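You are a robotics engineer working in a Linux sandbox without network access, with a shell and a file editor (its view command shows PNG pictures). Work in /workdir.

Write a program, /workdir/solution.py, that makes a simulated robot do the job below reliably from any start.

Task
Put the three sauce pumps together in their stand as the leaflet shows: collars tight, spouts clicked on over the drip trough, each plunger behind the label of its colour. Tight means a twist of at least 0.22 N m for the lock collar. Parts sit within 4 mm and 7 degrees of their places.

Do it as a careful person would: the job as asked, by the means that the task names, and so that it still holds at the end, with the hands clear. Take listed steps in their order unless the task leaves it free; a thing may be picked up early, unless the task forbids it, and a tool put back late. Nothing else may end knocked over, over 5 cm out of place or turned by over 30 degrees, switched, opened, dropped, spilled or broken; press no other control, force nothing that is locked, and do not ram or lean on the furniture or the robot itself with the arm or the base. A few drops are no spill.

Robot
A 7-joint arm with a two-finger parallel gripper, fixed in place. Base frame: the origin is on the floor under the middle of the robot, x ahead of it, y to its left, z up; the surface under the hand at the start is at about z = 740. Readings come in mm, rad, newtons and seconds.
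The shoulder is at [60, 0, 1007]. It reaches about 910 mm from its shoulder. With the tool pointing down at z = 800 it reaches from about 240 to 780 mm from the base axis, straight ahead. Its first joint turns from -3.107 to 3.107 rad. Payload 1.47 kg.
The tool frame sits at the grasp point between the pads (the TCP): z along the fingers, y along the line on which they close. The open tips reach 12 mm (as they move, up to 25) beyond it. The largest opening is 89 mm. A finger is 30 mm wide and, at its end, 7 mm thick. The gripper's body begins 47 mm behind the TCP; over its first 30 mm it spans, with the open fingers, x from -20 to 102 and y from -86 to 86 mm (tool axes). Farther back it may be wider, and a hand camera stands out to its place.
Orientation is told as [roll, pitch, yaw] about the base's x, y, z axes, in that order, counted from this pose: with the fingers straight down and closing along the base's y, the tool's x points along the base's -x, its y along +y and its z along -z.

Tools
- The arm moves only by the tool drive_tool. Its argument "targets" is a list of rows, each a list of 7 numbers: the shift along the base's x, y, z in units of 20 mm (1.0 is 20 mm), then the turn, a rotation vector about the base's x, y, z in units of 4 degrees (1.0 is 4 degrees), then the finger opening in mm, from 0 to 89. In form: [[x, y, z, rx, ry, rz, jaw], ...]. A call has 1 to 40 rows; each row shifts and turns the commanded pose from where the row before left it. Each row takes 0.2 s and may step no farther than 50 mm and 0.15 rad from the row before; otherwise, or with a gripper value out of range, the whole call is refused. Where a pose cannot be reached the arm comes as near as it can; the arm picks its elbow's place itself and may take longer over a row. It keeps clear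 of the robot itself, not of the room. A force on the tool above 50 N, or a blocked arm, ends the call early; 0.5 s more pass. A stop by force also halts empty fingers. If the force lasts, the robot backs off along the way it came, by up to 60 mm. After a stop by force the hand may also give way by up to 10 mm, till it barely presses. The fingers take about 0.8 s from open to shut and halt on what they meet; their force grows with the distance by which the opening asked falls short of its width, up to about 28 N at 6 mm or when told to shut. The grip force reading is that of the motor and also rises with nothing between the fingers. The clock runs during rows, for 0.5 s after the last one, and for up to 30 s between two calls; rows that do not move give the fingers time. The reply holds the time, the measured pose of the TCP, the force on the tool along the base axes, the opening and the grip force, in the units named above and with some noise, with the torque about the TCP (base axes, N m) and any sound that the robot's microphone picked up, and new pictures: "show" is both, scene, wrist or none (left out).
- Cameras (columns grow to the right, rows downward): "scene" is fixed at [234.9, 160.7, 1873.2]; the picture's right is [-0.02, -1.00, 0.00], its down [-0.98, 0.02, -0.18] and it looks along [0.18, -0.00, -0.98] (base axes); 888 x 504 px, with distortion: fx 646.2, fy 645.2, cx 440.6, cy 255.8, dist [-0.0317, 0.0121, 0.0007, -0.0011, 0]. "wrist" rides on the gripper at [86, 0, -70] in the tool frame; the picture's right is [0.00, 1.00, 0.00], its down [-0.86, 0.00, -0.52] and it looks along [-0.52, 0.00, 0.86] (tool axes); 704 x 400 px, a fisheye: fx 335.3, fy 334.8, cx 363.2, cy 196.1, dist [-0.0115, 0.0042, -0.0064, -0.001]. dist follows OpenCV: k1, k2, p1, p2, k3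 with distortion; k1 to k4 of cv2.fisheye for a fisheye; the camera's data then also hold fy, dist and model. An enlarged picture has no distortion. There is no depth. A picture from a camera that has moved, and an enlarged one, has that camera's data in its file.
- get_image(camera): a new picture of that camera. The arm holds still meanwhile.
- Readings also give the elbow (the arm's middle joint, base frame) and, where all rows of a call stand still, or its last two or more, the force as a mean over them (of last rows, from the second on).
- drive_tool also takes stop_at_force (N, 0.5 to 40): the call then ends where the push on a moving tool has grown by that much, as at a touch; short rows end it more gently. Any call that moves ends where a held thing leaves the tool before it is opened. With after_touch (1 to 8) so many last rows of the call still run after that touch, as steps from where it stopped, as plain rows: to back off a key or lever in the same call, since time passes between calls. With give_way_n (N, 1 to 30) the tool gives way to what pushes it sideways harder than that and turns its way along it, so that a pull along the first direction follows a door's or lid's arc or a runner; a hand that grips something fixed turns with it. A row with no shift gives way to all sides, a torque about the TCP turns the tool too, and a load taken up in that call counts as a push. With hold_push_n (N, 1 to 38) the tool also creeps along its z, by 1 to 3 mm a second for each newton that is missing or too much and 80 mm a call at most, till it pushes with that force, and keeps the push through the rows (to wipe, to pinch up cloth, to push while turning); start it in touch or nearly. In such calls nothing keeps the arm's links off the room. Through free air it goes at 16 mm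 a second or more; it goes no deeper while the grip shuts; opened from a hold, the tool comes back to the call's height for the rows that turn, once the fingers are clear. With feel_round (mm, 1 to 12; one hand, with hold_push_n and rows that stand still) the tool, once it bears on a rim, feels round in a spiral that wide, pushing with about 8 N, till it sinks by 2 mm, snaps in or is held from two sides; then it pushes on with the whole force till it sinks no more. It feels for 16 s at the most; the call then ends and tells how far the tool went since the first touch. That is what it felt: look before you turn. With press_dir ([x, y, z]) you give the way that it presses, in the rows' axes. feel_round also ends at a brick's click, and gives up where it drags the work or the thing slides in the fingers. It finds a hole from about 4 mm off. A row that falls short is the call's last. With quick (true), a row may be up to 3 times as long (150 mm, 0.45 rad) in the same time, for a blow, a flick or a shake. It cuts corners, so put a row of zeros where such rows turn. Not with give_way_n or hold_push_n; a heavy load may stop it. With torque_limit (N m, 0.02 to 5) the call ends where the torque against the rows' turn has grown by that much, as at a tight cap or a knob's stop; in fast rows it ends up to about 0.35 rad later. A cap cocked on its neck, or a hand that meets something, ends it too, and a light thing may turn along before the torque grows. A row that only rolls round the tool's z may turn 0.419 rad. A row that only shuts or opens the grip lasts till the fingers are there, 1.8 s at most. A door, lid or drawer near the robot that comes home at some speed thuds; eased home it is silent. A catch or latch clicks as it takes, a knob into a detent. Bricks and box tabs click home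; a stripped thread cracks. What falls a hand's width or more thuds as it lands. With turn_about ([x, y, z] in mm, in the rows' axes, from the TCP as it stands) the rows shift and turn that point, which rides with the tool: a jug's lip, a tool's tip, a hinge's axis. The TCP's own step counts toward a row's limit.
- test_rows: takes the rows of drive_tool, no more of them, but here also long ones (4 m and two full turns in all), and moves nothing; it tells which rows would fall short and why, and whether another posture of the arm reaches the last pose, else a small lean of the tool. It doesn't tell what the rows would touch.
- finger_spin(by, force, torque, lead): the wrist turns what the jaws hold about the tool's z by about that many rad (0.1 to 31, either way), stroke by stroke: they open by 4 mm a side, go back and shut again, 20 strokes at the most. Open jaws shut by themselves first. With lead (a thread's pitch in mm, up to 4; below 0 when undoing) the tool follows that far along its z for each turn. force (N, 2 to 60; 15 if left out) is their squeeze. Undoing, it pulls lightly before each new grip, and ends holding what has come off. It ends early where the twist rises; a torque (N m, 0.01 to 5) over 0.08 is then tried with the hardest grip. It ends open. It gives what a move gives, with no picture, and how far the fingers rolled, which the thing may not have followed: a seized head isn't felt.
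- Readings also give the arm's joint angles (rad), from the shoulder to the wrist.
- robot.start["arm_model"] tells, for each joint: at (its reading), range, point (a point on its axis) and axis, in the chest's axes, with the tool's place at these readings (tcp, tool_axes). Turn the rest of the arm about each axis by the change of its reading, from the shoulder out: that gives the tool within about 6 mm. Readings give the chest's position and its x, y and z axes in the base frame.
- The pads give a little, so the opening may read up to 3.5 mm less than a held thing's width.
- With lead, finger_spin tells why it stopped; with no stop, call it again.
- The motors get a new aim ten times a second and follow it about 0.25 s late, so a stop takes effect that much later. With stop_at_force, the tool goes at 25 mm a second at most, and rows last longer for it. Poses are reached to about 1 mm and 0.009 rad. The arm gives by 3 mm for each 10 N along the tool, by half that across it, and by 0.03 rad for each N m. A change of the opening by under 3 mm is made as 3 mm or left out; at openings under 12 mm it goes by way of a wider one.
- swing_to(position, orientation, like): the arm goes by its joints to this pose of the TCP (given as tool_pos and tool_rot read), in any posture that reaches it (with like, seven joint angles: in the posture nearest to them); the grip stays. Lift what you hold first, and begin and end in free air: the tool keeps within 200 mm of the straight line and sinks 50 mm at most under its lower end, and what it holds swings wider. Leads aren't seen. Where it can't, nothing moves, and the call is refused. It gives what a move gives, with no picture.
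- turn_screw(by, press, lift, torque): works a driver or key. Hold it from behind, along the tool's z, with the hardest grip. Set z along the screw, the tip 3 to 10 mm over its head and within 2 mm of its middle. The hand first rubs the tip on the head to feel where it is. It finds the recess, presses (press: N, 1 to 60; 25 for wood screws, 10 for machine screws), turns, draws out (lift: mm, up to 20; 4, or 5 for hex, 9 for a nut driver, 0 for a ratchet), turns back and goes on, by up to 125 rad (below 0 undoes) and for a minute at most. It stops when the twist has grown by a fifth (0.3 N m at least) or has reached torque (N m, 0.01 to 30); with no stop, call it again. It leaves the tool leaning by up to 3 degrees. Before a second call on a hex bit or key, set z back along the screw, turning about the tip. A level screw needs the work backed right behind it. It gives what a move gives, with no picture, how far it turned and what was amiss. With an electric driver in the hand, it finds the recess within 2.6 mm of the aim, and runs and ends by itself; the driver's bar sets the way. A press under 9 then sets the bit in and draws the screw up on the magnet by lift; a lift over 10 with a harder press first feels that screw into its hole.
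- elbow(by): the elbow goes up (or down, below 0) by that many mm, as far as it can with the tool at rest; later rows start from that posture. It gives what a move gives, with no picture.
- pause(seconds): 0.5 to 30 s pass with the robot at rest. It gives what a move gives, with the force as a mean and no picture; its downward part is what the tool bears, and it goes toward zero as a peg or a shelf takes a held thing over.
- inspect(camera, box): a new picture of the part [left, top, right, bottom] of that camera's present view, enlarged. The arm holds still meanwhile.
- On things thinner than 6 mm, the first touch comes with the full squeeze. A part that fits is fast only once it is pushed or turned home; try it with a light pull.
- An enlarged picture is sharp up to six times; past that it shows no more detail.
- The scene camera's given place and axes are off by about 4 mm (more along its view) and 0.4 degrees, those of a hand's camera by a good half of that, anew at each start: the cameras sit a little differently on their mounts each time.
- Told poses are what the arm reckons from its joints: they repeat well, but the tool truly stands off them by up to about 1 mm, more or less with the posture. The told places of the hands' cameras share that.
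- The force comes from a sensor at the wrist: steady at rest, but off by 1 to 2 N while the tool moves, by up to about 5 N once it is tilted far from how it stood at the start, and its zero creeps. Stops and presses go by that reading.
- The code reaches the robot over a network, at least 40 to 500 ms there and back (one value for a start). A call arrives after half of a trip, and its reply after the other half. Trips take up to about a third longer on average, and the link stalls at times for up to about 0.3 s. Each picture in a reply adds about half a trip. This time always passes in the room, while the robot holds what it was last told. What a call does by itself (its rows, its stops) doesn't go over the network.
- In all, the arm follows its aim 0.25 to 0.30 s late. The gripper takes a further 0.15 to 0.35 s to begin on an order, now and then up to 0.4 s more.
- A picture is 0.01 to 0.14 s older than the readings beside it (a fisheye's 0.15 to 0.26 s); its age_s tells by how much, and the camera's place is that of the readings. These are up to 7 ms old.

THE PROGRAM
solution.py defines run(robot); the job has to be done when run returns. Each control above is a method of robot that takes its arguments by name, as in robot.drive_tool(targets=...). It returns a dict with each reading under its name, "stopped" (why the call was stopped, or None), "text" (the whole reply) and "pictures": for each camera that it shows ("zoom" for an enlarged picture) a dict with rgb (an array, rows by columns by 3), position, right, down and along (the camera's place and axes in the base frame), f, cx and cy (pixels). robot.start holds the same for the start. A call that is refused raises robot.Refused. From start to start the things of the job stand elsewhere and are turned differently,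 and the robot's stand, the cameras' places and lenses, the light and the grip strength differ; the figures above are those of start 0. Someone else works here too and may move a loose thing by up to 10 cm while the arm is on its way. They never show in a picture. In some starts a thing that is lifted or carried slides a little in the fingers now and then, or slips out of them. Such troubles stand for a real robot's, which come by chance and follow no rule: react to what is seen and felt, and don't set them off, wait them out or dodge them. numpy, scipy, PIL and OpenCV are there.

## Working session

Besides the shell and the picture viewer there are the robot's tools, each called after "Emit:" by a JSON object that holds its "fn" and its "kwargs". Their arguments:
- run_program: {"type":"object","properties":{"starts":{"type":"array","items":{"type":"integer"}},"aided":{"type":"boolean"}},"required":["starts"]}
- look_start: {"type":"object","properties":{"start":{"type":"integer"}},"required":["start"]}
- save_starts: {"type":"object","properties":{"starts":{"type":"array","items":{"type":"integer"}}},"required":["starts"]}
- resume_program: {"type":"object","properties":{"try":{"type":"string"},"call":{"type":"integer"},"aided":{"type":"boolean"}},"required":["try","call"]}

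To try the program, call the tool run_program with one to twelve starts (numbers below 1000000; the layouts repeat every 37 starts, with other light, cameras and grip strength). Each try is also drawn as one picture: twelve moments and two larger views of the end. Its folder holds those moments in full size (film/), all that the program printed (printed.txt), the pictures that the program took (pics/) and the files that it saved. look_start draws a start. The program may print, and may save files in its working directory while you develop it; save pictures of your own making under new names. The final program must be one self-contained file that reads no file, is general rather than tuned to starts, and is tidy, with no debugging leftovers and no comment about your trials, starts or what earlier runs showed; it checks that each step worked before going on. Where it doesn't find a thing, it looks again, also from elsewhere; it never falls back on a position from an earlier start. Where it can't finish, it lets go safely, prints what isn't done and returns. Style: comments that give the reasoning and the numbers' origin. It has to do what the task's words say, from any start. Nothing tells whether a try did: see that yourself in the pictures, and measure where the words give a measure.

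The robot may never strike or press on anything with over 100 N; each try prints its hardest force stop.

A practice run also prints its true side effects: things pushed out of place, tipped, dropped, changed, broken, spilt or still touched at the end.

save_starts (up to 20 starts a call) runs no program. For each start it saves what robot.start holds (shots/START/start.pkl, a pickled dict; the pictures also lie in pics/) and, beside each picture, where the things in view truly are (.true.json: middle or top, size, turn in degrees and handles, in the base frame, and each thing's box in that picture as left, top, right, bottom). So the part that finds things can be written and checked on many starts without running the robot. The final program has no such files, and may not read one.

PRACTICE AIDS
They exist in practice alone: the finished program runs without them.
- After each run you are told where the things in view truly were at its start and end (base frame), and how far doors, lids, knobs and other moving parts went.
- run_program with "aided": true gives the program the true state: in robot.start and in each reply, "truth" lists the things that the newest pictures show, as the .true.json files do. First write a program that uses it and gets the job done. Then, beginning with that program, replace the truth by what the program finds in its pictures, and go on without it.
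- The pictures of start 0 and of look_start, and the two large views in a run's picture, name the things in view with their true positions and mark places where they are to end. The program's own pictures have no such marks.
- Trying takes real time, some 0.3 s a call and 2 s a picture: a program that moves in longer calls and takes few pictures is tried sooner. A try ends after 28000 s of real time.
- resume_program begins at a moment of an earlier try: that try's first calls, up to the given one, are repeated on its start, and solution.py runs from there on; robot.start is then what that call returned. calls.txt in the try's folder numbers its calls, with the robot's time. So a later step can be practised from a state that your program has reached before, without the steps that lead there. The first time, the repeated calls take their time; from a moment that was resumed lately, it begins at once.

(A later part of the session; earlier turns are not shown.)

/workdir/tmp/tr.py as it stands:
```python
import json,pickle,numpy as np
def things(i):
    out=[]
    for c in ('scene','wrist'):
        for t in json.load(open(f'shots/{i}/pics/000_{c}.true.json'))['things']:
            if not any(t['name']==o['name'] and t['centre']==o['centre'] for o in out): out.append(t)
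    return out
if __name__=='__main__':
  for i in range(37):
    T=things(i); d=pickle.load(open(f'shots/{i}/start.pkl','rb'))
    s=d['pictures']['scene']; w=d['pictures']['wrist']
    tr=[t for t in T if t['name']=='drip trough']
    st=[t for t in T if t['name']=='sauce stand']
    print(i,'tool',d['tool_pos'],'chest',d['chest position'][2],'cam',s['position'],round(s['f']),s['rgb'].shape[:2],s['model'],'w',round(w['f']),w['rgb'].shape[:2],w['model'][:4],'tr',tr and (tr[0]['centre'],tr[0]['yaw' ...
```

```bash
cd /workdir; cat src/60_worker.py; cat tmp/lib.py tmp/d2.py
```

```text
# ---------------------------------------------------------------------------------------------
# Moving about the bench, and looking.
# ---------------------------------------------------------------------------------------------

def levelled(T, z):
    """The pose set upright at this height."""
    return pose((*T[:2, 3], z), turn(Z, heading(T[:3, 0])))


class Worker:
    def __init__(self, robot):
        self.robot, self.arm, self.fix = robot, Arm(robot), pose()
        self.lens = View(robot.start["pictures"]["wrist"], pose())
        self.world = World([View(robot.start["pictures"]["scene"], pose())])
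        self.grip = None                # how the held part is held
        self.room = 18.0                # that is kept round the hand and its load on the way

    # ----- moving -----

    def drive(self, poses, **options):
        """Drive, and see that the load is still there; False if the call was stopped."""
        arm, thing = self.arm, self.world.held
        done = arm.drive(poses, **options)
        if thing:
            thing.T = arm.T @ inv(self.grip.G)
            # The fingers are told to shut 10 mm further than the part lets them. On a thin wall
            # that shows too little, but the robot feels it go.
            if arm.width < arm.jaw + 1.5 and (arm.jaw or "left the tool" in arm.stopped):
                self.world.held = None
                self.world.forget(thing)
                raise Trouble(f"the {thing.name} slipped out of the fingers", thing.middle)
            if abs(arm.width - self.grip.width) > 4.5:
                self.grip = Grip(self.grip.G, arm.width)
                raise Trouble(f"the {thing.name} has twisted in the fingers")
        return done

    def move(self, poses, **options):
        """A move that should meet nothing."""
        if not self.drive(poses, **options):
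            self.room = min(self.room + 12, 45)
            raise Trouble(f"a move ended early ({self.arm.stopped})", self.arm.p)

    def go(self, goal, jaw=None, down=True):
        """Go up, over to the goal and, if wanted, gently down to it."""
        arm, thing = self.arm, self.world.held
        balls = np.vstack([hand_balls(arm.width), hand_balls(jaw or arm.width)[:FINGER_BALLS]])
        if thing:
            load = apply(inv(self.grip.G), thing.shape.skin)
            balls = np.vstack([balls, np.insert(load, 3, 0.0, axis=1)])
        # A load is carried low, just clear of the cloths on the table. An empty hand clears all
        # loose things, wherever they may have been put since they were seen.
        floor = TABLE + (60 if thing else 150)
        way = route(arm, goal, balls, self.world.solids(), self.room, floor)
        if way[0][2, 3] > arm.p[2] + 5:
            self.move(way[:1], stride=20)
        arm.raise_elbow()
        arm.jaw = jaw or arm.jaw
        self.move(way[1:], rest=1)
        if down and arm.p[2] > goal[2, 3] + 2:
            self.move([goal], stride=10, rest=1, stop_at_force=7)

    def let_go(self, jaw):
        self.world.held = None
        self.arm.grip(jaw)
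        self.move([self.arm.T @ pose(-BACK * Z)], stride=12, rest=1)

    # ----- looking -----

    def look(self, points=None):
        """An enlarged picture from the hand: of these points, or as wide as a square one gets."""
        frame = np.array(self.lens.rgb.shape[1::-1])
        size, centre = frame[1] - 8, self.lens.centre
        if points is not None:
            pixels = np.clip(self.lens.project(points, self.arm.T @ CAMERA), 0, frame)
            size = np.clip(np.ptp(pixels, axis=0).max() + 40, 160, size)
            centre = (pixels.min(0) + pixels.max(0)) / 2
        corner = np.clip(centre - size / 2, 0, frame - size)
        reply = self.robot.inspect(camera="wrist", box=[int(v) for v in (*corner, *corner + int(size))])
        keep_look(self) #DBG
        return View(reply["pictures"]["zoom"], self.fix, self.arm.T, self.arm.width)

    def look_over(self, first):
        """Pictures straight down on the whole bench from 530 mm above it, from this bearing on.
        Tilting the hand by 31 degrees makes its camera look straight down."""
        chain, views = self.arm.chain, []
        bearings = [b for b in range(first, 99, 28)
                    if self.world.inside(chain.join(520, b, TABLE)[:3, 3]) > -80]
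        for bearing in sorted(bearings, reverse=bool(chain.split(self.arm.T)[1] > np.mean(bearings))):
            self.go(chain.join(500, bearing, TABLE + 456, tilt=(0, rad(-31), 0)), OPEN)
            views.append(self.look())
        return views

    def look_at(self, place):
        """Pictures of a place from 350 mm, from three sides as far as the arm reaches them."""
        chain, solids, views = self.arm.chain, self.world.solids(), []
        column = np.linspace([*place[:2], TABLE], [*place[:2], TABLE + 200], 11)
        top = max([TABLE + 40] + [min(s.top, TABLE + 200) for s in solids if s.distance(column).min() < 60])
        centre = np.array([*place[:2], (TABLE + top) / 2])
        around = centre + spots([-50, 0, 50], [-50, 0, 50], 0)
        around = around[distance(solids, around) > 0]
        bearing = chain.split(pose(centre))[1]
        for side in (-60, 180, 60):
            tools, costs = [], []
            for way, lean in itertools.product((0, -30, 30), (18, 9, 28, 40)):
                out = turn(Z, bearing + side + way) @ turn(Y, lean) @ Z
                hidden = np.any([s.hides(around, centre + 350 * out, 0) for s in solids], axis=0).sum()
                for twist in range(-120, 121, 30):
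                    axes = turn(Z, bearing + twist + 180) @ DOWN @ CAMERA[:3, :3]
                    tools.append(pose(centre + 350 * out, swing(axes[:, 2], -out) @ axes) @ inv(CAMERA))
                    costs.append(hidden + abs(way) / 30 + abs(lean - 18) / 10 + abs(twist) / 90
                                 + angle(tools[-1][:3, 2], -Z) / 30)
            room = clearances(solids, carried(np.array(tools), hand_balls(OPEN))).min(0)
            fine = chain.solve(tools)[1] & (room > self.room + 5)
            if fine.any():
                self.go(tools[np.where(fine, costs, np.inf).argmin()], OPEN)
                views.append(self.look())
        return views

    def charts(self, views):
        return [Chart(view, self.world.white, view.eye, 440) for view in views]

    def calibrate(self, stand, far):
        """True the hand's camera on the stand, and give the pictures from near; None if the stand
        does not bear them out. Turning the hand over one place turns the error of the camera's
        mount with it, which tells that error from the stand's place."""
        radius, bearing, _ = self.arm.chain.split(stand.T)
        near = []
        for twist in (100, 0, -100):
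            self.go(self.arm.chain.join(radius, bearing, TABLE + 260, twist))
            near.append(self.look())
        stand.T, support = fit(STAND, levelled(stand.T, TABLE), near + far, [4, 4, 0.5, 0.2, 0.2, 2],
                               mount=[2.5, 2.5, 4, 0.3, 0.3, 0.3])
        log("stand", stand.T[:3, 3], heading(stand.T[:3, 0]), support.mean(), "fix", (inv(near[0].told) @ near[0].camera)[:3, 3]) #DBG
        if self.world.judge(STAND, stand.T, near, 1.0, 0.5, 0.2, but=[stand]).score < PLAIN:
            return None
        self.fix = inv(near[0].told) @ near[0].camera
        return near
import sys,glob,json,os,pickle,importlib.util
sys.path.insert(0,'/workdir/tmp')
import numpy as np, cv2
np.set_printoptions(precision=2,suppress=True,linewidth=200)
_src=''.join(open(f).read() for f in sorted(glob.glob('/workdir/src/*.py')))
open('/workdir/tmp/_sol.py','w').write(_src)
import _sol as S
from _sol import *
import vw
from vw import hcat,vcat,load
def draw(view,items,size=None,gamma=1.0,others=()):
    im=np.ascontiguousarray((255*(view.rgb[:,:,::-1]/255)**gamma).astype(np.uint8))
    k=1 if size is None else size/im.shape[1]
    if size: im=cv2.resize(im,None,fx=k,fy=k,interpolation=cv2.INTER_CUBIC if k>1 else cv2.INTER_AREA)
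    for shape,T in items:
        t=Traces(view,view.camera,shape,T,1.5,others)
        if not t.count: continue
        g,tr=t.nearest(np.zeros(t.count),0.6)
        for q,w in zip(t.pixels,tr):
            cv2.circle(im,tuple(int(round(((c+.5)*k-.5)*16)) for c in q),16,(0,255,0) if w>.4 else (0,0,255),-1,cv2.LINE_AA,4)
    return im
def rect(views,T,u,v,ur,vr,s,tick=10,gamma=1,o=(0,0,0)):
    """mean rectified picture in the frame T"""
    ims=[];us=np.arange(ur[0],ur[1],1/s); vs=np.arange(vr[1],vr[0],-1/s)
    P=apply(T,np.array(o,float)+us[None,:,None]*np.array(u,float)+vs[:,None,None]*np.array(v,float))
    acc=0;n=1e-6
    for w in views:
        q=w.project(P); m=w.within(q)[...,None]; acc=acc+m*w.sample(w.rgb,q); n=n+m
    im=np.ascontiguousarray((255*np.clip(acc/n/255,0,1)**gamma).astype(np.uint8)[:,:,::-1])
    ov=im.copy()
    tu=range(int(np.ceil(ur[0]/tick))*tick,int(ur[1])+1,tick); tv=range(int(np.ceil(vr[0]/tick))*tick,int(vr[1])+1,tick)
    for t in tu: x=int(round((t-ur[0])*s)); cv2.line(ov,(x,0),(x,im.shape[0]),(0,255,255),1)
    for t in tv: y=int(round((vr[1]-t)*s)); cv2.line(ov,(0,y),(im.shape[1],y),(0,255,255),1)
    im=cv2.addWeighted(im,.7,ov,.3,0)
    for t in tu: cv2.putText(im,str(t),(int((t-ur[0])*s)+1,12),0,.38,(0,0,255),1)
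    for t in tv: cv2.putText(im,str(t),(0,int((vr[1]-t)*s)-2),0,.38,(0,0,255),1)
    return im
def section(views,T,a,b,zs,out=(0,0,0),width=6,mn=.25):
    """edges crossing the line a-b (xy): for each, position along the line and height where the views agree"""
    a,b=np.array([*a,0.]),np.array([*b,0.]); L=norm(b-a); u=(b-a)/L; n=np.cross(Z,u)
    s=np.arange(0,L,.1); zs=np.arange(*zs,.25); acc=0;cnt=1e-6
    for w in views:
        P=a+s[None,:,None]*u+zs[:,None,None]*Z
        qs=[w.project(apply(T,P+k*n)) for k in np.linspace(-width/2,width/2,7)]
        pr=np.mean([w.sample(np.log(w.rgb+25),q) for q in qs],0); sc=w.focal[0]/norm(apply(T,a)-w.eye)
        g=norm(np.gradient(cv2.GaussianBlur(pr,(0,0),1.5,sigmaY=.01),axis=1),axis=-1)*10/sc; m=w.within(qs[3])
        acc=acc+m*g/(g+.06); cnt=cnt+m
    E=acc/cnt
    from scipy.ndimage import maximum_filter
    pk=(E==maximum_filter(E,(17,9)))&(E>mn)
    ax=np.argmax(np.abs(u))
    return sorted((round(float(a[ax]+s[j]*u[ax]),1),float(zs[i]),round(float(E[i,j]),2)) for i,j in zip(*np.nonzero(pk)))
def views_of(run,sel=None,jaw=89):
    fs=sorted(glob.glob(f'/workdir/runs/{run}/pics/*zoom.png'))
    if sel is not None: fs=fs[sel] if isinstance(sel,slice) else [f for f in fs if int(os.path.basename(f).split('_')[0]) in sel]
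    out=[]
    for f in fs:
        v=View(load(f),np.eye(4)); v.tool=v.told@inv(CAMERA); v.jaw=jaw; v.hand=[s.at(v.tool) for s in hand_solids(jaw)]; out.append(v)
    return out
SH={s.name:s for s in COUNTS}
class Run:
    def __init__(s,run):
        s.run=run; s.looks=pickle.load(open(f'/workdir/runs/{run}/looks.pkl','rb')); s.files=sorted(glob.glob(f'/workdir/runs/{run}/pics/*zoom.png'),key=lambda f:int(os.path.basename(f).split('_')[0]))
    def view(s,n,fix=None):
        k=s.looks[n-1]; v=View(load(s.files[n-1]),k['fix'] if fix is None else fix,k['tool'],k['jaw']); return v
    def world(s,n):
        k=s.looks[n-1]; w=World.__new__(World); w.white=k['white']; w.table=k['table']; w.things=[]; w.held=None; w.letdowns=[]
        for name,T,c,seated,held in k['things']:
            t=Thing(SH[name],T); t.colour=c; t.hue=COLOURS.get(c); w.things.append(t)
            if seated: t.seat=Seat(t.shape,w.things[0],inv(w.things[0].T)@T,0,True)
            if held: w.held=t
        return w
    def show(s,n,size=640,model=False,gamma=1.0):
        v=s.view(n); w=s.world(n); im=draw(v,[(t.shape,t.T) for t in w.things] if model else [],size,gamma)
        cv2.putText(im,f'{s.run[-3:]} p{n}',(4,16),0,.55,(0,255,255),2); return im
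def crop(v,p,half,size=400,items=(),gamma=1.0,others=()):
    q=v.project(np.array([p],float))[0]; r=half*v.focal[0]/norm(np.array(p)-v.eye); k=size/(2*r)
    M=np.array([[k,0,size/2-k*q[0]],[0,k,size/2-k*q[1]]]); im=cv2.warpAffine((255*(v.rgb[:,:,::-1]/255)**gamma).astype(np.uint8),M,(size,size),flags=cv2.INTER_CUBIC)
    for shape,T in items:
        t=Traces(v,v.camera,shape,T,1.5,others)
        if not t.count: continue
        g,tr=t.nearest(np.zeros(t.count),0.6)
        for u,w in zip(t.pixels,tr): cv2.circle(im,tuple(int(round(c*16)) for c in M@[*u,1]),16,(0,255,0) if w>.4 else (0,0,255),-1,cv2.LINE_AA,4)
    return im
from lib import *
import time
from tr import things
NAMES={'sauce stand':STAND,'sauce jar':JAR,'pump lid':LID,'pump barrel':BARREL,'drip trough':TROUGH,'lock collar':COLLAR,'pump spout':SPOUT}
def check(W,start):
    out=[]; errs=[]
    for t in things(start%37):
        sh=NAMES.get(t['name'],PLUNGER if 'plunger' in t['name'] else None)
        if sh is None: continue
        c=[x for x in W.of(sh) if sh is not PLUNGER or x.name==t['name']]
        if not c: out.append(t['name']+' MISSING'); continue
        x=min(c,key=lambda x:norm(x.middle-t['centre'])); d=x.middle-t['centre']; errs.append(d)
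        dy=wrap(heading(x.T[:3,0])-t['yaw']-90) if sh.period==360 else 0
        if norm(d[:2])>3.5 or abs(d[2])>3.5 or abs(dy)>3: out.append(f"{x.name} {d.round()} {dy:.0f}")
    return out,np.median(errs,0)
def job_for(st):
    d=pickle.load(open(f'/workdir/shots/{st%37}/start.pkl','rb'))
    class R:
        start=d
        class Refused(Exception): pass
    return Job(R)
def replay(run):
    st=int(run.split('start')[1]); j=job_for(st)
    fs=sorted(glob.glob(f'/workdir/runs/{run}/pics/*zoom.png'),key=lambda f:int(os.path.basename(f).split('_')[0]))
    V=[]
    for f in fs[:11]:
        v=View(load(f),np.eye(4)); v.tool=v.told@inv(CAMERA); v.jaw=89; v.hand=[s.at(v.tool) for s in hand_solids(89)]; V.append(v)
    far=[v for v in V if v.tool[2,3]>1180]; near=V[len(far):len(far)+3]
    j.look_over=lambda first:far; j.go=lambda *a,**k:None; j.look=lambda *a:near.pop(0)
    j.search=lambda leads:setattr(j,'leads',leads)
    j.get_ready(); return j,far
if __name__=='__main__':
  S.LOG["on"]=2 if len(sys.argv)==2 else False
  S.LOG["all"]=len(sys.argv)==2
  for run in sys.argv[1:]:
    t=time.time(); j,V=replay(run); W=j.world
    sc={}
    for x in W.things: sc[x.shape.name]=min(sc.get(x.shape.name,9),round(float(x.score),2))
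    print(run,'%.0fs'%(time.time()-t),{k.name:len(W.of(k)) for k in COUNTS if len(W.of(k))!=COUNTS[k]},*check(W,int(run.split('start')[1])),j.labels,'fix',j.fix[:3,3],list(sc.values()),flush=True)
    pickle.dump([(t.shape.name,t.T,t.colour) for t in W.things],open(f'tmp/world_{run}.pkl','wb'))
```

```bash
cd /workdir; cat src/70_job.py
```

```text
# ---------------------------------------------------------------------------------------------
# The job.
# ---------------------------------------------------------------------------------------------

# The leaflet's steps: the part, what it goes on, where its foot comes to rest there, and how far it
# goes in or over. A collar first rests on the start of its thread.
STEPS = [(TROUGH, STAND, [(-85, 0, 8)], 4),
         (JAR, STAND, [(35, y, 8) for y in BAYS], 30),
         (LID, JAR, [(0, 0, 102.5)], 8),
         (BARREL, LID, [(NECK, 0, -84)], 112),
         (COLLAR, LID, [(NECK, 0, 25.7)], 19),
         (SPOUT, LID, [(PORT, 0, 15.5)], 9),
         (PLUNGER, BARREL, [(0, 0, 80.5)], 50)]
THREAD = 6.5        # how far a collar goes down its thread, in two turns
TWIST = 0.3         # N m: a third over the 0.22 that counts as tight
PATIENCE = 14       # setbacks and new grips in a row, with no part put in


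class Stuck(Exception):
    """The job cannot be finished; the message says why."""


class Job(Worker):
    def __init__(self, robot):
        super().__init__(robot)
        self.planner = self.labels = None
        self.errand = None              # the plan for the held part; without one it is put down
        self.suspects = []              # places that need a new look
        self.setbacks = 0
        self.checked = False            # whether the stand has been looked over since the last change

    # ----- what is where -----

    def get_ready(self):
        """Find the stand, true the camera on it, read its labels and find the rest."""
        for first in (-84, -70, -77):
            views = self.look_over(first)
            self.world = world = World(views)
            world.survey(self.charts(views), (STAND, LEAFLET))
            near = world.of(STAND) and self.calibrate(world.of(STAND)[0], views)
            if near:
                break
        else:
            raise Stuck("the stand is not to be seen")
        world.things = world.of(STAND)
        hues = [hue(world.colours(apply(world.things[0].T, points), near)) for points in LABELS]
        self.labels = [list(COLOURS)[rank] for rank in np.argsort(np.argsort(hues))]
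        log("labels", self.labels, np.array(hues) * 10) #DBG
        self.planner = Planner(self.arm.chain, world)
        self.search(world.survey(self.charts(views)))

    def open_seats(self):
        """The empty seats of the first step that is not complete."""
        for shape, under, places, depth in STEPS:
            if shape.name in LOG["skip"]: continue #DBG
            taken = [t.seat.T for t in self.world.of(shape) if t.seat]
            seats = [Seat(shape, base, pose(p), depth, final=True)
                     for base in self.world.of(under) if base.seat or under is STAND for p in places]
            seats = [s for s in seats if all(norm((s.T - T)[:3, 3]) > 1 for T in taken)]
            for seat in seats if shape is PLUNGER else ():
                y = apply(inv(self.world.of(STAND)[0].T), seat.T[:3, 3])[1]
                seat.colour = self.labels[np.abs(y - np.array(BAYS)).argmin()]
            if seats:
                return seats
        return []

    def sits(self, thing, seat, views, least):
        """Whether the pictures show the part in the seat; None if they do not show the seat. The
        bounds allow for a jar's play in its bay and for the error of a single picture."""
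        seen = self.world.judge(thing.shape, seat.T, views, 2.5, 2.5, 2.5, but=[thing])
        off = seen.middle - apply(seat.T, thing.shape.middle)
        log("sits?", thing.name, seen.score, off, angle(seen.T[:3, 2], Z), wrap(heading(seen.T[:3, 0]) - heading(seat.T[:3, 0]))) #DBG
        if not seen.points:
            return None
        if seen.score < least or np.abs(off).max() > 5 or angle(seen.T[:3, 2], Z) > 5:
            return False
        if thing.shape is JAR:
            self.world.move(thing, levelled(seen.T, seat.T[2, 3]))
        return True

    def examine(self, place):
        """Bring what is known round a place up to date, and give the doubtful sightings there."""
        world, views, gone = self.world, self.look_at(place), []
        if not views:
            return []
        charts = [Chart(view, world.white, place, 200) for view in views]
        world.follow_stand(charts)
        for thing in world.loose():
            seen = world.refine(thing, views)
            least = PLAIN if charts[0].covers(thing.middle) and not thing.examined else DOUBTFUL
            if seen.points and (seen.score < least or norm((thing.middle - place)[:2]) < 40):
                log("gone?", thing.name, thing.middle, seen.score) #DBG
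                gone.append(thing)
        for thing in world.things:
            if thing.seat and not thing.fast and world.stack(thing) == [thing]:
                if self.sits(thing, thing.seat, views, DOUBTFUL) is False:
                    gone.append(thing)
        for thing in gone:
            world.forget(thing)
        # A part may have dropped right into a seat. A spout does not show whether it has clicked.
        for seat in self.open_seats():
            thing = Thing(seat.shape, seat.T)
            if seat.shape in world.missing() and seat.shape is not SPOUT:
                if self.sits(thing, seat, views, PLAIN):
                    world.add(thing, views)
                    thing.seat = seat if thing.colour == seat.colour else None
        doubtful = []
        for shape in world.missing():
            hints = [t.T for t in gone + self.open_seats() if t.shape is shape]
            doubtful += world.scour(shape, charts, hints)
        log("examined", place, "missing", [s.name for s in world.missing()], time.process_time()) #DBG
        return [(seen, views) for seen in doubtful]

    def search(self, leads=(), doubtful=(), seen_at=()):
        """Find the missing parts: at the best leads from near, and all over the bench from far.
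        What is still missing then is taken to be where a look from near suggested it most."""
        world, doubtful, seen_at = self.world, list(doubtful), list(seen_at)
        for first in (-70, -84, None):
            leads, most = [*leads, *(seen for seen, _ in doubtful)], len(seen_at) + 3
            for lead in sorted(leads, key=lambda seen: -seen.worth):
                new = all(norm((lead.middle - place)[:2]) > 70 for place in seen_at)
                if lead.shape in world.missing() and new and len(seen_at) < most:
                    log("lead", lead.name, lead.middle, lead.score, lead.worth) #DBG
                    seen_at.append(lead.middle)
                    doubtful += self.examine(lead.middle)
            if world.missing() and first:
                leads = world.survey(self.charts(self.look_over(first)))
        for seen, views in sorted(doubtful, key=lambda item: -item[0].worth):
            world.admit([seen], views, DOUBTFUL)

    # ----- taking -----

    def confirm(self, thing, views, close):
        """See that the part is as it was thought to be and, from afar, that its neighbours are."""
        world, before = self.world, Thing(thing.shape, thing.T)
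        seen = world.refine(thing, views)
        log("refined", thing.name, seen.score, thing.middle, thing.middle - before.middle, angle(thing.T[:3, 2], Z)) #DBG
        if (seen.points or close) and seen.score < (DOUBTFUL if thing.examined else PLAIN):
            world.letdowns.append(before)
            raise Trouble(f"the {thing.name} is not as it was seen before", thing.middle)
        for other in () if close else world.loose():
            if 0 < norm(other.middle - thing.middle) < 150 and not other.examined:
                if world.judge(other.shape, other.T, views, 3.0, but=[other]).refuted:
                    other.examined = True
                    raise Trouble(f"the {other.name} is not where it was", other.middle)

    def fetch(self, plan):
        """Take up a part, after a look from above it and one from close by."""
        arm, thing, views = self.arm, plan.thing, []
        try:
            for close in (False, True):
                ready = plan.take @ pose(-BACK * Z)
                if close:
                    self.approach(ready, plan.jaw)
                else:
                    self.go(shifted(ready, HIGH * Z), plan.jaw, down=False)
                views.append(self.look(thing.skin if close else None))
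                self.confirm(thing, views, close)
                plan = self.planner.revise(plan)
            self.approach(plan.take @ pose(-BACK * Z), plan.jaw)
            self.reach(plan.take, plan.jaw, thing)
            arm.grip(plan.grip.width - 10)
            log("gripped", arm.p - plan.take[:3, 3], arm.width, arm.force) #DBG
            # The pads give by up to 3.5 mm.
            if not max(plan.grip.width - 4, 0.8) < arm.width < plan.grip.width + 2.5:
                self.world.letdowns.append(Thing(thing.shape, thing.T))
                self.let_go(plan.jaw)
                raise Trouble(f"the fingers did not close on the {thing.name}", thing.middle)
        except Trouble:
            self.planner.failures.append(plan.take)
            raise
        self.world.held, self.grip, self.errand = thing, plan.grip, plan
        arm_drop(self, thing) #DBG
        self.move([shifted(arm.T, 20 * Z)], stride=5, stop_at_force=14)

    def approach(self, ready, jaw):
        """Go to a pose: straight if it is about under the hand, and else by way of a safe height."""
        arm = self.arm
        if norm((ready - arm.T)[:2, 3]) > 15 or norm((ready - arm.T)[:3, :3]) > 0.2:
            return self.go(ready, jaw)
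        arm.jaw = jaw
        self.move([ready], stride=10, rest=1, stop_at_force=7)

    def reach(self, stance, jaw, thing):
        """Slide the open fingers round the part."""
        arm = self.arm
        self.drive([stance], stride=5, stop_at_force=4)
        short = norm(arm.p - stance[:3, 3])
        if short > (3 if arm.stopped else 6):
            self.let_go(jaw)
            raise Trouble(f"the fingers stopped {short:.0f} mm short of the {thing.name}", thing.middle)
        if not arm.stopped:
            arm.settle(stance)

    # ----- leaving -----

    def see_load(self, view):
        """Measure how the part sits in the fingers. They fix it along the line on which they close;
        it can have slid along the pads, and turned about that line."""
        thing, tool = self.world.held, self.arm.T
        shape, frame = thing.shape, tool @ pose((tip(self.grip.width) - 8) * Z)
        sag, flat = -unit(tool[2, :3] * [1, 0, 1]), 4.0 if self.grip.width < 12 else 1.0

        def sighted(slide, spin, play):
            start = frame @ pose(slide * sag, turn(Y, spin)) @ inv(frame) @ thing.T
            slack = [1.5 * play, 1.0, 1.5 * play, flat, play ** 2, 0.6 * flat]
            T, support = fit(shape, start, [view], slack, 1.5 + play, frame=frame)
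            # It is more likely to be as it was gripped.
            return Sighting(shape, T, support.mean() / shape.par - 0.05 * (play > 1), len(support))

        sightings = [sighted(0, 0, 1.0), sighted(6, 0, 2.5)]
        if max(seen.score for seen in sightings) < 0.8:
            sightings += [sighted(slide, spin, 2.5) for slide in (-6, 0, 6, 13)
                          for spin in (0, -10, 10, -22, 22, -36, 36)]
        seen = max(sightings, key=lambda seen: seen.score * min(seen.points / max(sightings[0].points, 1), 1) ** 0.3)
        d = inv(frame) @ seen.T @ inv(thing.T) @ frame #DBG
        log("load", thing.name, sightings[0].score, seen.score, d[:3, 3], np.degrees(rotvec(d[:3, :3]))) #DBG
        if seen.score > DOUBTFUL:
            thing.T, self.grip = seen.T, Grip(inv(seen.T) @ tool, self.grip.width)
        view.hand += thing.solids
        return seen.score > DOUBTFUL

    def see_base(self, base, view):
        """Measure where the thing stands that the part goes on. A jar has 4 mm of play in its bay,
        and what sits on it goes along."""
        world, lowest = self.world, base
        while lowest.seat and lowest.seat.base.seat:
            lowest = lowest.seat.base
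        seen = world.judge(base.shape, base.T, [view], 3.0, 0.5, 0.2, but=[base])
        log("base", base.name, seen.score, (seen.T - base.T)[:3, 3], wrap(heading(seen.T[:3, 0]) - heading(base.T[:3, 0]))) #DBG
        if seen.refuted and not base.examined:
            base.examined = True
            raise Trouble(f"the {base.name} is not where it was", base.middle)
        if seen.score > (PLAIN if base.shape in FIXTURES else DOUBTFUL):
            # It stays level and at its height, so that the errors of such fits do not add up.
            change = seen.T @ inv(base.T) if base.shape.period else pose(seen.middle - base.middle)
            world.move(lowest, levelled(change @ lowest.T, lowest.T[2, 3]))

    def line_up(self, plan):
        """Bring the held part over its seat and sight both in one picture. Gives the tool's pose
        with the part in the seat, and the opening with which to let go there."""
        thing, seat = plan.thing, plan.seat
        for _ in range(4):
            # A lid hides the jar under it, so it is held back from the camera's side.
            aside = -unit(plan.leave[:3, 0] * [1, 1, 0]) * (70 if seat.base.shape is JAR else 0)
            self.go(shifted(plan.leave, (seat.depth + 22) * Z + aside), down=False)
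            small = seat.base.shape not in FIXTURES
            view = self.look(np.vstack([thing.skin, seat.base.skin]) if small else None)
            if not self.see_load(view) and seat.final and not thing.examined:
                thing.examined = True
                raise Trouble(f"the {thing.name} is not in the fingers as it should be")
            if seat.depth:
                self.see_base(seat.base, view)
            stances = self.planner.stances(thing, seat.T, [self.grip], plan.leave, room=-1.0)
            before, (_, plan.leave, jaw) = plan.leave, stances.best(0)
            if plan.leave is None:
                raise Trouble(f"the {thing.name} cannot be put there as it is held")
            if norm((plan.leave - before)[:3, 3]) < 15 and norm((plan.leave - before)[:3, :3]) < 0.15:
                return plan.leave, jaw
        raise Trouble(f"the {thing.name} keeps sliding in the fingers")

    def lower(self, stance, seat, feel):
        """Go down till the load bears, and give how far above the stance that is. The last rows
        are short for a soft touch. A firmer push gets a part past a chamfer."""
        arm, bottom = self.arm, shifted(stance, -10 * Z)
        if seat.depth < 10 or self.drive([shifted(stance, 8 * Z)], stride=5, stop_at_force=5):
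            self.drive([bottom], stride=2, stop_at_force=5)
        if seat.depth and arm.p[2] > stance[2, 3] + 4:
            log("firmer", arm.p - stance[:3, 3], arm.force) #DBG
            if feel:
                self.drive([], rest=10, hold_push_n=8, feel_round=4, press_dir=[0, 0, -1])
                log("felt", arm.p - stance[:3, 3], arm.force) #DBG
            self.drive([shifted(arm.T, (bottom[2, 3] - arm.p[2]) * Z)], stride=4, stop_at_force=9)
        log("lowered", arm.p - stance[:3, 3], arm.force) #DBG
        return arm.p[2] - stance[2, 3]

    def click(self):
        """Push a spout on till it is heard to snap; push fits take 6 to 24 N."""
        for force in (12, 18, 27):
            if "snap" not in self.arm.heard:
                self.drive([shifted(self.arm.T, -14 * Z)], stride=2, stop_at_force=force)
        return "snap" in self.arm.heard

    def deliver(self, plan):
        """Carry the held part to its seat and lower it in by feel."""
        arm, world, thing, seat = self.arm, self.world, plan.thing, plan.seat
        for attempt in range(3):
            stance, jaw = self.line_up(plan)
            above = shifted(stance, (seat.depth + 6) * Z)
            self.move([shifted(above, max(arm.p[2] - above[2, 3], 0) * Z)], stride=20)
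            self.move([above], stride=5, rest=1, stop_at_force=7)
            arm.settle(above)
            arm.heard = ""
            high = self.lower(stance, seat, feel=attempt > 0)
            if not seat.depth:
                break
            if -7 < high < 5.5 and (thing.shape is not SPOUT or self.click()):
                break
            self.move([shifted(arm.T, (above[2, 3] - arm.p[2]) * Z)], stride=5, stop_at_force=14)
        else:
            self.planner.failures.append(stance)
            raise Trouble(f"the {thing.name} does not go home", seat.T[:3, 3])
        thing.T, thing.seat = seat.T, seat if seat.final else None
        thing.fast, thing.examined, self.checked = seat.final and thing.shape is SPOUT, False, False
        self.let_go(jaw)
        views = [self.look(thing.skin)]
        if not seat.final:
            self.setbacks += 1
            if world.refine(thing, views).score < SURE:
                self.suspects.append(thing.middle)
        elif not self.sits(thing, seat, views, DOUBTFUL) and not thing.fast:
            self.suspects.append(thing.middle)

    def put_down(self):
        """A plan for laying the held part down as it is held, as upright as can be."""
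        thing, plans = self.world.held, []
        for place in self.planner.resting_places(thing):
            stances = self.planner.stances(thing, place.T, [self.grip])
            plans.append(Plan(thing, place, stances, stances))
        plans = [plan for plan in plans if plan.cost < np.inf]
        if not plans:
            raise Stuck(f"there is no place to put the {thing.name} down")
        return min(plans, key=lambda plan: plan.cost - 10 * plan.seat.T[2, 2])

    def tighten(self, collar):
        """Screw a collar down, with the hand upright on the neck's axis."""
        arm, seat = self.arm, collar.seat
        grip = Grip(pose((0, 0, 4.5 + tip(45.6)), DOWN), 45.6)
        collar.T = shifted(seat.T, -THREAD * min(collar.turned / 12.6, 1) * Z)
        stances = self.planner.stances(collar, collar.T, [grip], arm.T @ pose(BACK * Z))
        _, stance, jaw = stances.best(0)
        if stance is None:
            raise Trouble("there is no room to turn the collar", collar.middle)
        self.approach(stance @ pose(-BACK * Z), jaw)
        self.reach(stance, jaw, collar)
        arm.stopped = ""
        while collar.turned < 30 and not arm.stopped:
            reply = arm.read(self.robot.finger_spin(by=16, force=15, torque=TWIST, lead=2.8))
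            collar.turned += reply["fingers rolled"]
        log("spun", collar.turned, arm.p - stance[:3, 3], arm.stopped) #DBG
        # The thread has two turns. A collar that binds long before that is cocked on its neck, and
        # one that never binds has not caught. Either is undone, and then put on anew.
        collar.fast = "torque" in arm.stopped and collar.turned > 9
        if collar.fast:
            collar.T = shifted(seat.T, -THREAD * Z)
            return self.let_go(arm.width)
        arm.read(self.robot.finger_spin(by=-min(collar.turned + 3, 16), force=15, lead=-2.8))
        collar.seat, collar.turned = None, 0.0
        self.let_go(jaw)
        raise Trouble("the collar did not screw down as it should")

    # ----- the whole -----

    def step(self):
        """Do the next thing; False if nothing is left."""
        world, seats = self.world, self.open_seats()
        slack = [t for t in world.of(COLLAR) if t.seat and not t.fast]
        if LOG["loose"]: slack = [] #DBG
        things = [t for t in world.loose() if seats and t.shape is seats[0].shape]
        if world.held:
            self.deliver(self.errand or self.put_down())
        elif self.suspects:
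            place = self.suspects.pop()
            self.search(doubtful=self.examine(place), seen_at=[place])
        elif slack:
            self.tighten(slack[0])
        elif things:
            self.fetch(self.planner.choose(things, seats))
        elif seats:
            self.search()
            if seats[0].shape in world.missing() and len(self.open_seats()) == len(seats):
                if not any(t.shape is seats[0].shape for t in world.loose()):
                    raise Stuck(f"a {seats[0].shape.name} is not to be found")
        elif not self.checked:
            self.suspects, self.checked = [world.of(STAND)[0].middle], True
        else:
            return False
        return True

    def work(self):
        best = 0
        while self.setbacks < PATIENCE:
            try:
                if self.planner is None:
                    self.get_ready()
                if not self.step():
                    return
            except (Trouble, self.robot.Refused) as trouble:
                log("TROUBLE", trouble) #DBG
                print(f"Trying again: {trouble}.")
                self.errand, self.setbacks = None, self.setbacks + 1
                if getattr(trouble, "place", None) is not None and self.planner:
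                    self.suspects.append(trouble.place)
            progress = sum(bool(t.seat) + t.fast for t in self.world.things)
            if progress > best:
                best, self.setbacks = progress, 0
        raise Stuck("too many attempts have failed")

    def withdraw(self):
        """Lower what is held till it bears on something, let go, and leave the hand clear."""
        arm = self.arm
        if self.world.held:
            arm.drive([shifted(arm.T, (TABLE - arm.p[2]) * Z)], stride=5, stop_at_force=4)
            self.world.held = None
            arm.grip(arm.width + 2 * GAPS[0])
            arm.drive([arm.T @ pose(-BACK * Z)], stride=5, stop_at_force=7)
        if arm.p[2] < TABLE + 280:
            arm.drive([shifted(arm.T, (TABLE + 280 - arm.p[2]) * Z)], stride=10, stop_at_force=10)

    def undone(self):
        for shape, *_ in STEPS:
            done = [t for t in self.world.of(shape) if t.seat and (t.fast or shape not in (COLLAR, SPOUT))]
            if len(done) < COUNTS[shape]:
                yield f"{shape.name} ({len(done)} of {COUNTS[shape]} in place)"


def run(robot):
    robot = dev_robot(robot) #DBG
    job = Job(robot)
    dev_work(job) #DBG
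    try:
        job.work()
        print("The three pumps are put together.")
    except Stuck as reason:
        log("STUCK", reason) #DBG
        print(f"Stopping, as {reason}. Not done: {', '.join(job.undone())}.")
    finally:
        job.withdraw()
        log("END", time.process_time()) #DBG
```

```bash
cd /workdir; cat tmp/p2.py | head -60; cat tmp/tr.py; ls tmp/*.pkl; python3 -c "
import sys; sys.path.insert(0,'tmp')
from tr import things
for t in things(3): print(t)
" | cut -c1-220
```

```text
from lib import *
import time
SH={s.name:s for s in COUNTS}
def setup(run,st,things=None):
    d=pickle.load(open(f'shots/{st%37}/start.pkl','rb'))
    class R: start=d
    j=Job(R); j.labels=['red','yellow','brown']
    j.world.things=[Thing(SH[n],T,c) for n,T,c in things or pickle.load(open(f'tmp/world_{run}.pkl','rb'))]
    return j
def teleport(j,goal,jaw=None,down=True):
    arm,thing=j.arm,j.world.held
    balls=hand_balls(arm.width)
    if thing: balls=np.vstack([balls,np.insert(apply(inv(j.grip.G),thing.shape.skin),3,0.,axis=1)])
    way=route(arm,goal,balls,j.world.solids(),TABLE+(60 if thing else 150))
    put(j,goal); return way
def put(j,T):
    j.arm.T=T; j.arm.joints=j.arm.chain.solve([T])[0][0]
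def sim(j):
    for _ in range(30):
        seats=j.open_seats()
        if not seats: return True
        t0=time.time()
        try: plan,thing,seat=j.choose([t for t in j.world.loose() if t.shape is seats[0].shape],seats)
        except Trouble as e: print('FAIL',e); return False
        t1=time.time()
        teleport(j,shifted(plan.take@pose(-BACK*Z),HIGH*Z)); put(j,shifted(plan.take,20*Z)); j.arm.width=plan.grip.width
        j.world.held=thing; j.grip=plan.grip
        way=teleport(j,shifted(plan.leave,(seat.depth+22)*Z)); put(j,plan.leave@pose(-BACK*Z))
        j.world.held=None; thing.T=seat.T; thing.seat=seat if seat.final else None
        log('      cpu',t1-t0,time.time()-t1,len(way),'zmax',way[:,2,3].max())
if __name__=='__main__':
    S.LOG['on']=2
    for st in sys.argv[1:]:
        print('=====',st); sim(setup(f'012_start{st}',int(st)))
import json,pickle,numpy as np
def things(i):
    out=[]
    for c in ('scene','wrist'):
        for t in json.load(open(f'shots/{i}/pics/000_{c}.true.json'))['things']:
            if not any(t['name']==o['name'] and t['centre']==o['centre'] for o in out): out.append(t)
    return out
if __name__=='__main__':
  for i in range(37):
    T=things(i); d=pickle.load(open(f'shots/{i}/start.pkl','rb'))
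    s=d['pictures']['scene']; w=d['pictures']['wrist']
    tr=[t for t in T if t['name']=='drip trough']
    st=[t for t in T if t['name']=='sauce stand']
    print(i,'tool',d['tool_pos'],'chest',d['chest position'][2],'cam',s['position'],round(s['f']),s['rgb'].shape[:2],s['model'],'w',round(w['f']),w['rgb'].shape[:2],w['model'][:4],'tr',tr and (tr[0]['centre'],tr[0]['yaw']),'st',st and (st[0]['centre'],st[0]['yaw']))
tmp/world_012_start1.pkl
tmp/world_012_start16.pkl
tmp/world_012_start19.pkl
tmp/world_012_start22.pkl
tmp/world_012_start3.pkl
tmp/world_012_start4.pkl
tmp/world_013_start37.pkl
tmp/world_013_start40.pkl
tmp/world_013_start41.pkl
tmp/world_013_start56.pkl
tmp/world_013_start59.pkl
tmp/world_013_start83.pkl
{'name': 'sauce stand', 'centre': [337.0, 366.0, 759.0], 'size': [280.0, 226.0, 38.0], 'yaw': -44.0, 'tilt': 0, 'foot_top_z': [740.0, 778.0], 'box': [313, 190, 477, 327]}
{'name': 'sauce jar', 'centre': [109.0, 705.0, 803.0], 'size': [56.0, 120.0, 110.0], 'yaw': -47.0, 'tilt': 0, 'foot_top_z': [748.0, 858.0], 'box': [265, 104, 320, 170]}
{'name': 'sauce jar', 'centre': [170.0, 641.0, 803.0], 'size': [56.0, 120.0, 110.0], 'yaw': -47.0, 'tilt': 0, 'foot_top_z': [748.0, 858.0], 'box': [289, 120, 345, 189]}
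{'name': 'sauce jar', 'centre': [230.0, 577.0, 803.0], 'size': [56.0, 120.0, 110.0], 'yaw': -47.0, 'tilt': 0, 'foot_top_z': [748.0, 858.0], 'box': [315, 137, 373, 208]}
{'name': 'pump lid', 'centre': [61.0, 538.0, 761.0], 'size': [60.0, 124.0, 27.0], 'yaw': -47.0, 'tilt': 0, 'foot_top_z': [748.0, 775.0], 'box': [245, 181, 301, 223]}
{'name': 'pump lid', 'centre': [0.0, 602.0, 761.0], 'size': [60.0, 124.0, 27.0], 'yaw': -47.0, 'tilt': 0, 'foot_top_z': [748.0, 775.0], 'box': [235, 164, 278, 204]}
{'name': 'pump barrel', 'centre': [583.0, 290.0, 812.0], 'size': [32.0, 32.0, 129.0], 'yaw': -118.0, 'tilt': 0, 'foot_top_z': [748.0, 877.0], 'box': [506, 236, 525, 278]}
{'name': 'red plunger', 'centre': [430.0, 240.0, 752.0], 'size': [34.0, 33.0, 93.0], 'yaw': 134.0, 'tilt': 82, 'foot_top_z': [724.0, 781.0], 'box': [423, 282, 461, 318]}
{'name': 'pump barrel', 'centre': [734.0, 233.0, 804.0], 'size': [32.0, 32.0, 129.0], 'yaw': -130.0, 'tilt': 0, 'foot_top_z': [740.0, 869.0], 'box': [583, 257, 605, 302]}
{'name': 'yellow plunger', 'centre': [561.0, 214.0, 794.0], 'size': [34.0, 33.0, 93.0], 'yaw': -45.0, 'tilt': 0, 'foot_top_z': [748.0, 841.0], 'box': [500, 277, 518, 304]}
{'name': 'pump lid', 'centre': [113.0, 427.0, 761.0], 'size': [60.0, 124.0, 27.0], 'yaw': 144.0, 'tilt': 0, 'foot_top_z': [748.0, 775.0], 'box': [264, 214, 319, 262]}
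{'name': 'pump barrel', 'centre': [643.0, 209.0, 812.0], 'size': [32.0, 32.0, 129.0], 'yaw': -45.0, 'tilt': 0, 'foot_top_z': [748.0, 877.0], 'box': [542, 267, 562, 301]}
{'name': 'brown plunger', 'centre': [605.0, 171.0, 794.0], 'size': [34.0, 33.0, 93.0], 'yaw': -45.0, 'tilt': 0, 'foot_top_z': [748.0, 841.0], 'box': [525, 294, 544, 321]}
{'name': 'drip trough', 'centre': [610.0, 69.0, 758.0], 'size': [250.0, 40.0, 20.0], 'yaw': 45.0, 'tilt': 0, 'foot_top_z': [748.0, 768.0], 'box': [492, 320, 586, 423]}
{'name': 'lock collar', 'centre': [389.0, 130.0, 756.0], 'size': [46.0, 46.0, 16.0], 'yaw': -45.0, 'tilt': 0, 'foot_top_z': [748.0, 764.0], 'box': [411, 336, 435, 360]}
{'name': 'pump spout', 'centre': [454.0, 195.0, 776.0], 'size': [20.0, 89.0, 59.0], 'yaw': -45.0, 'tilt': 3, 'foot_top_z': [744.0, 808.0], 'box': [439, 295, 472, 326]}
```

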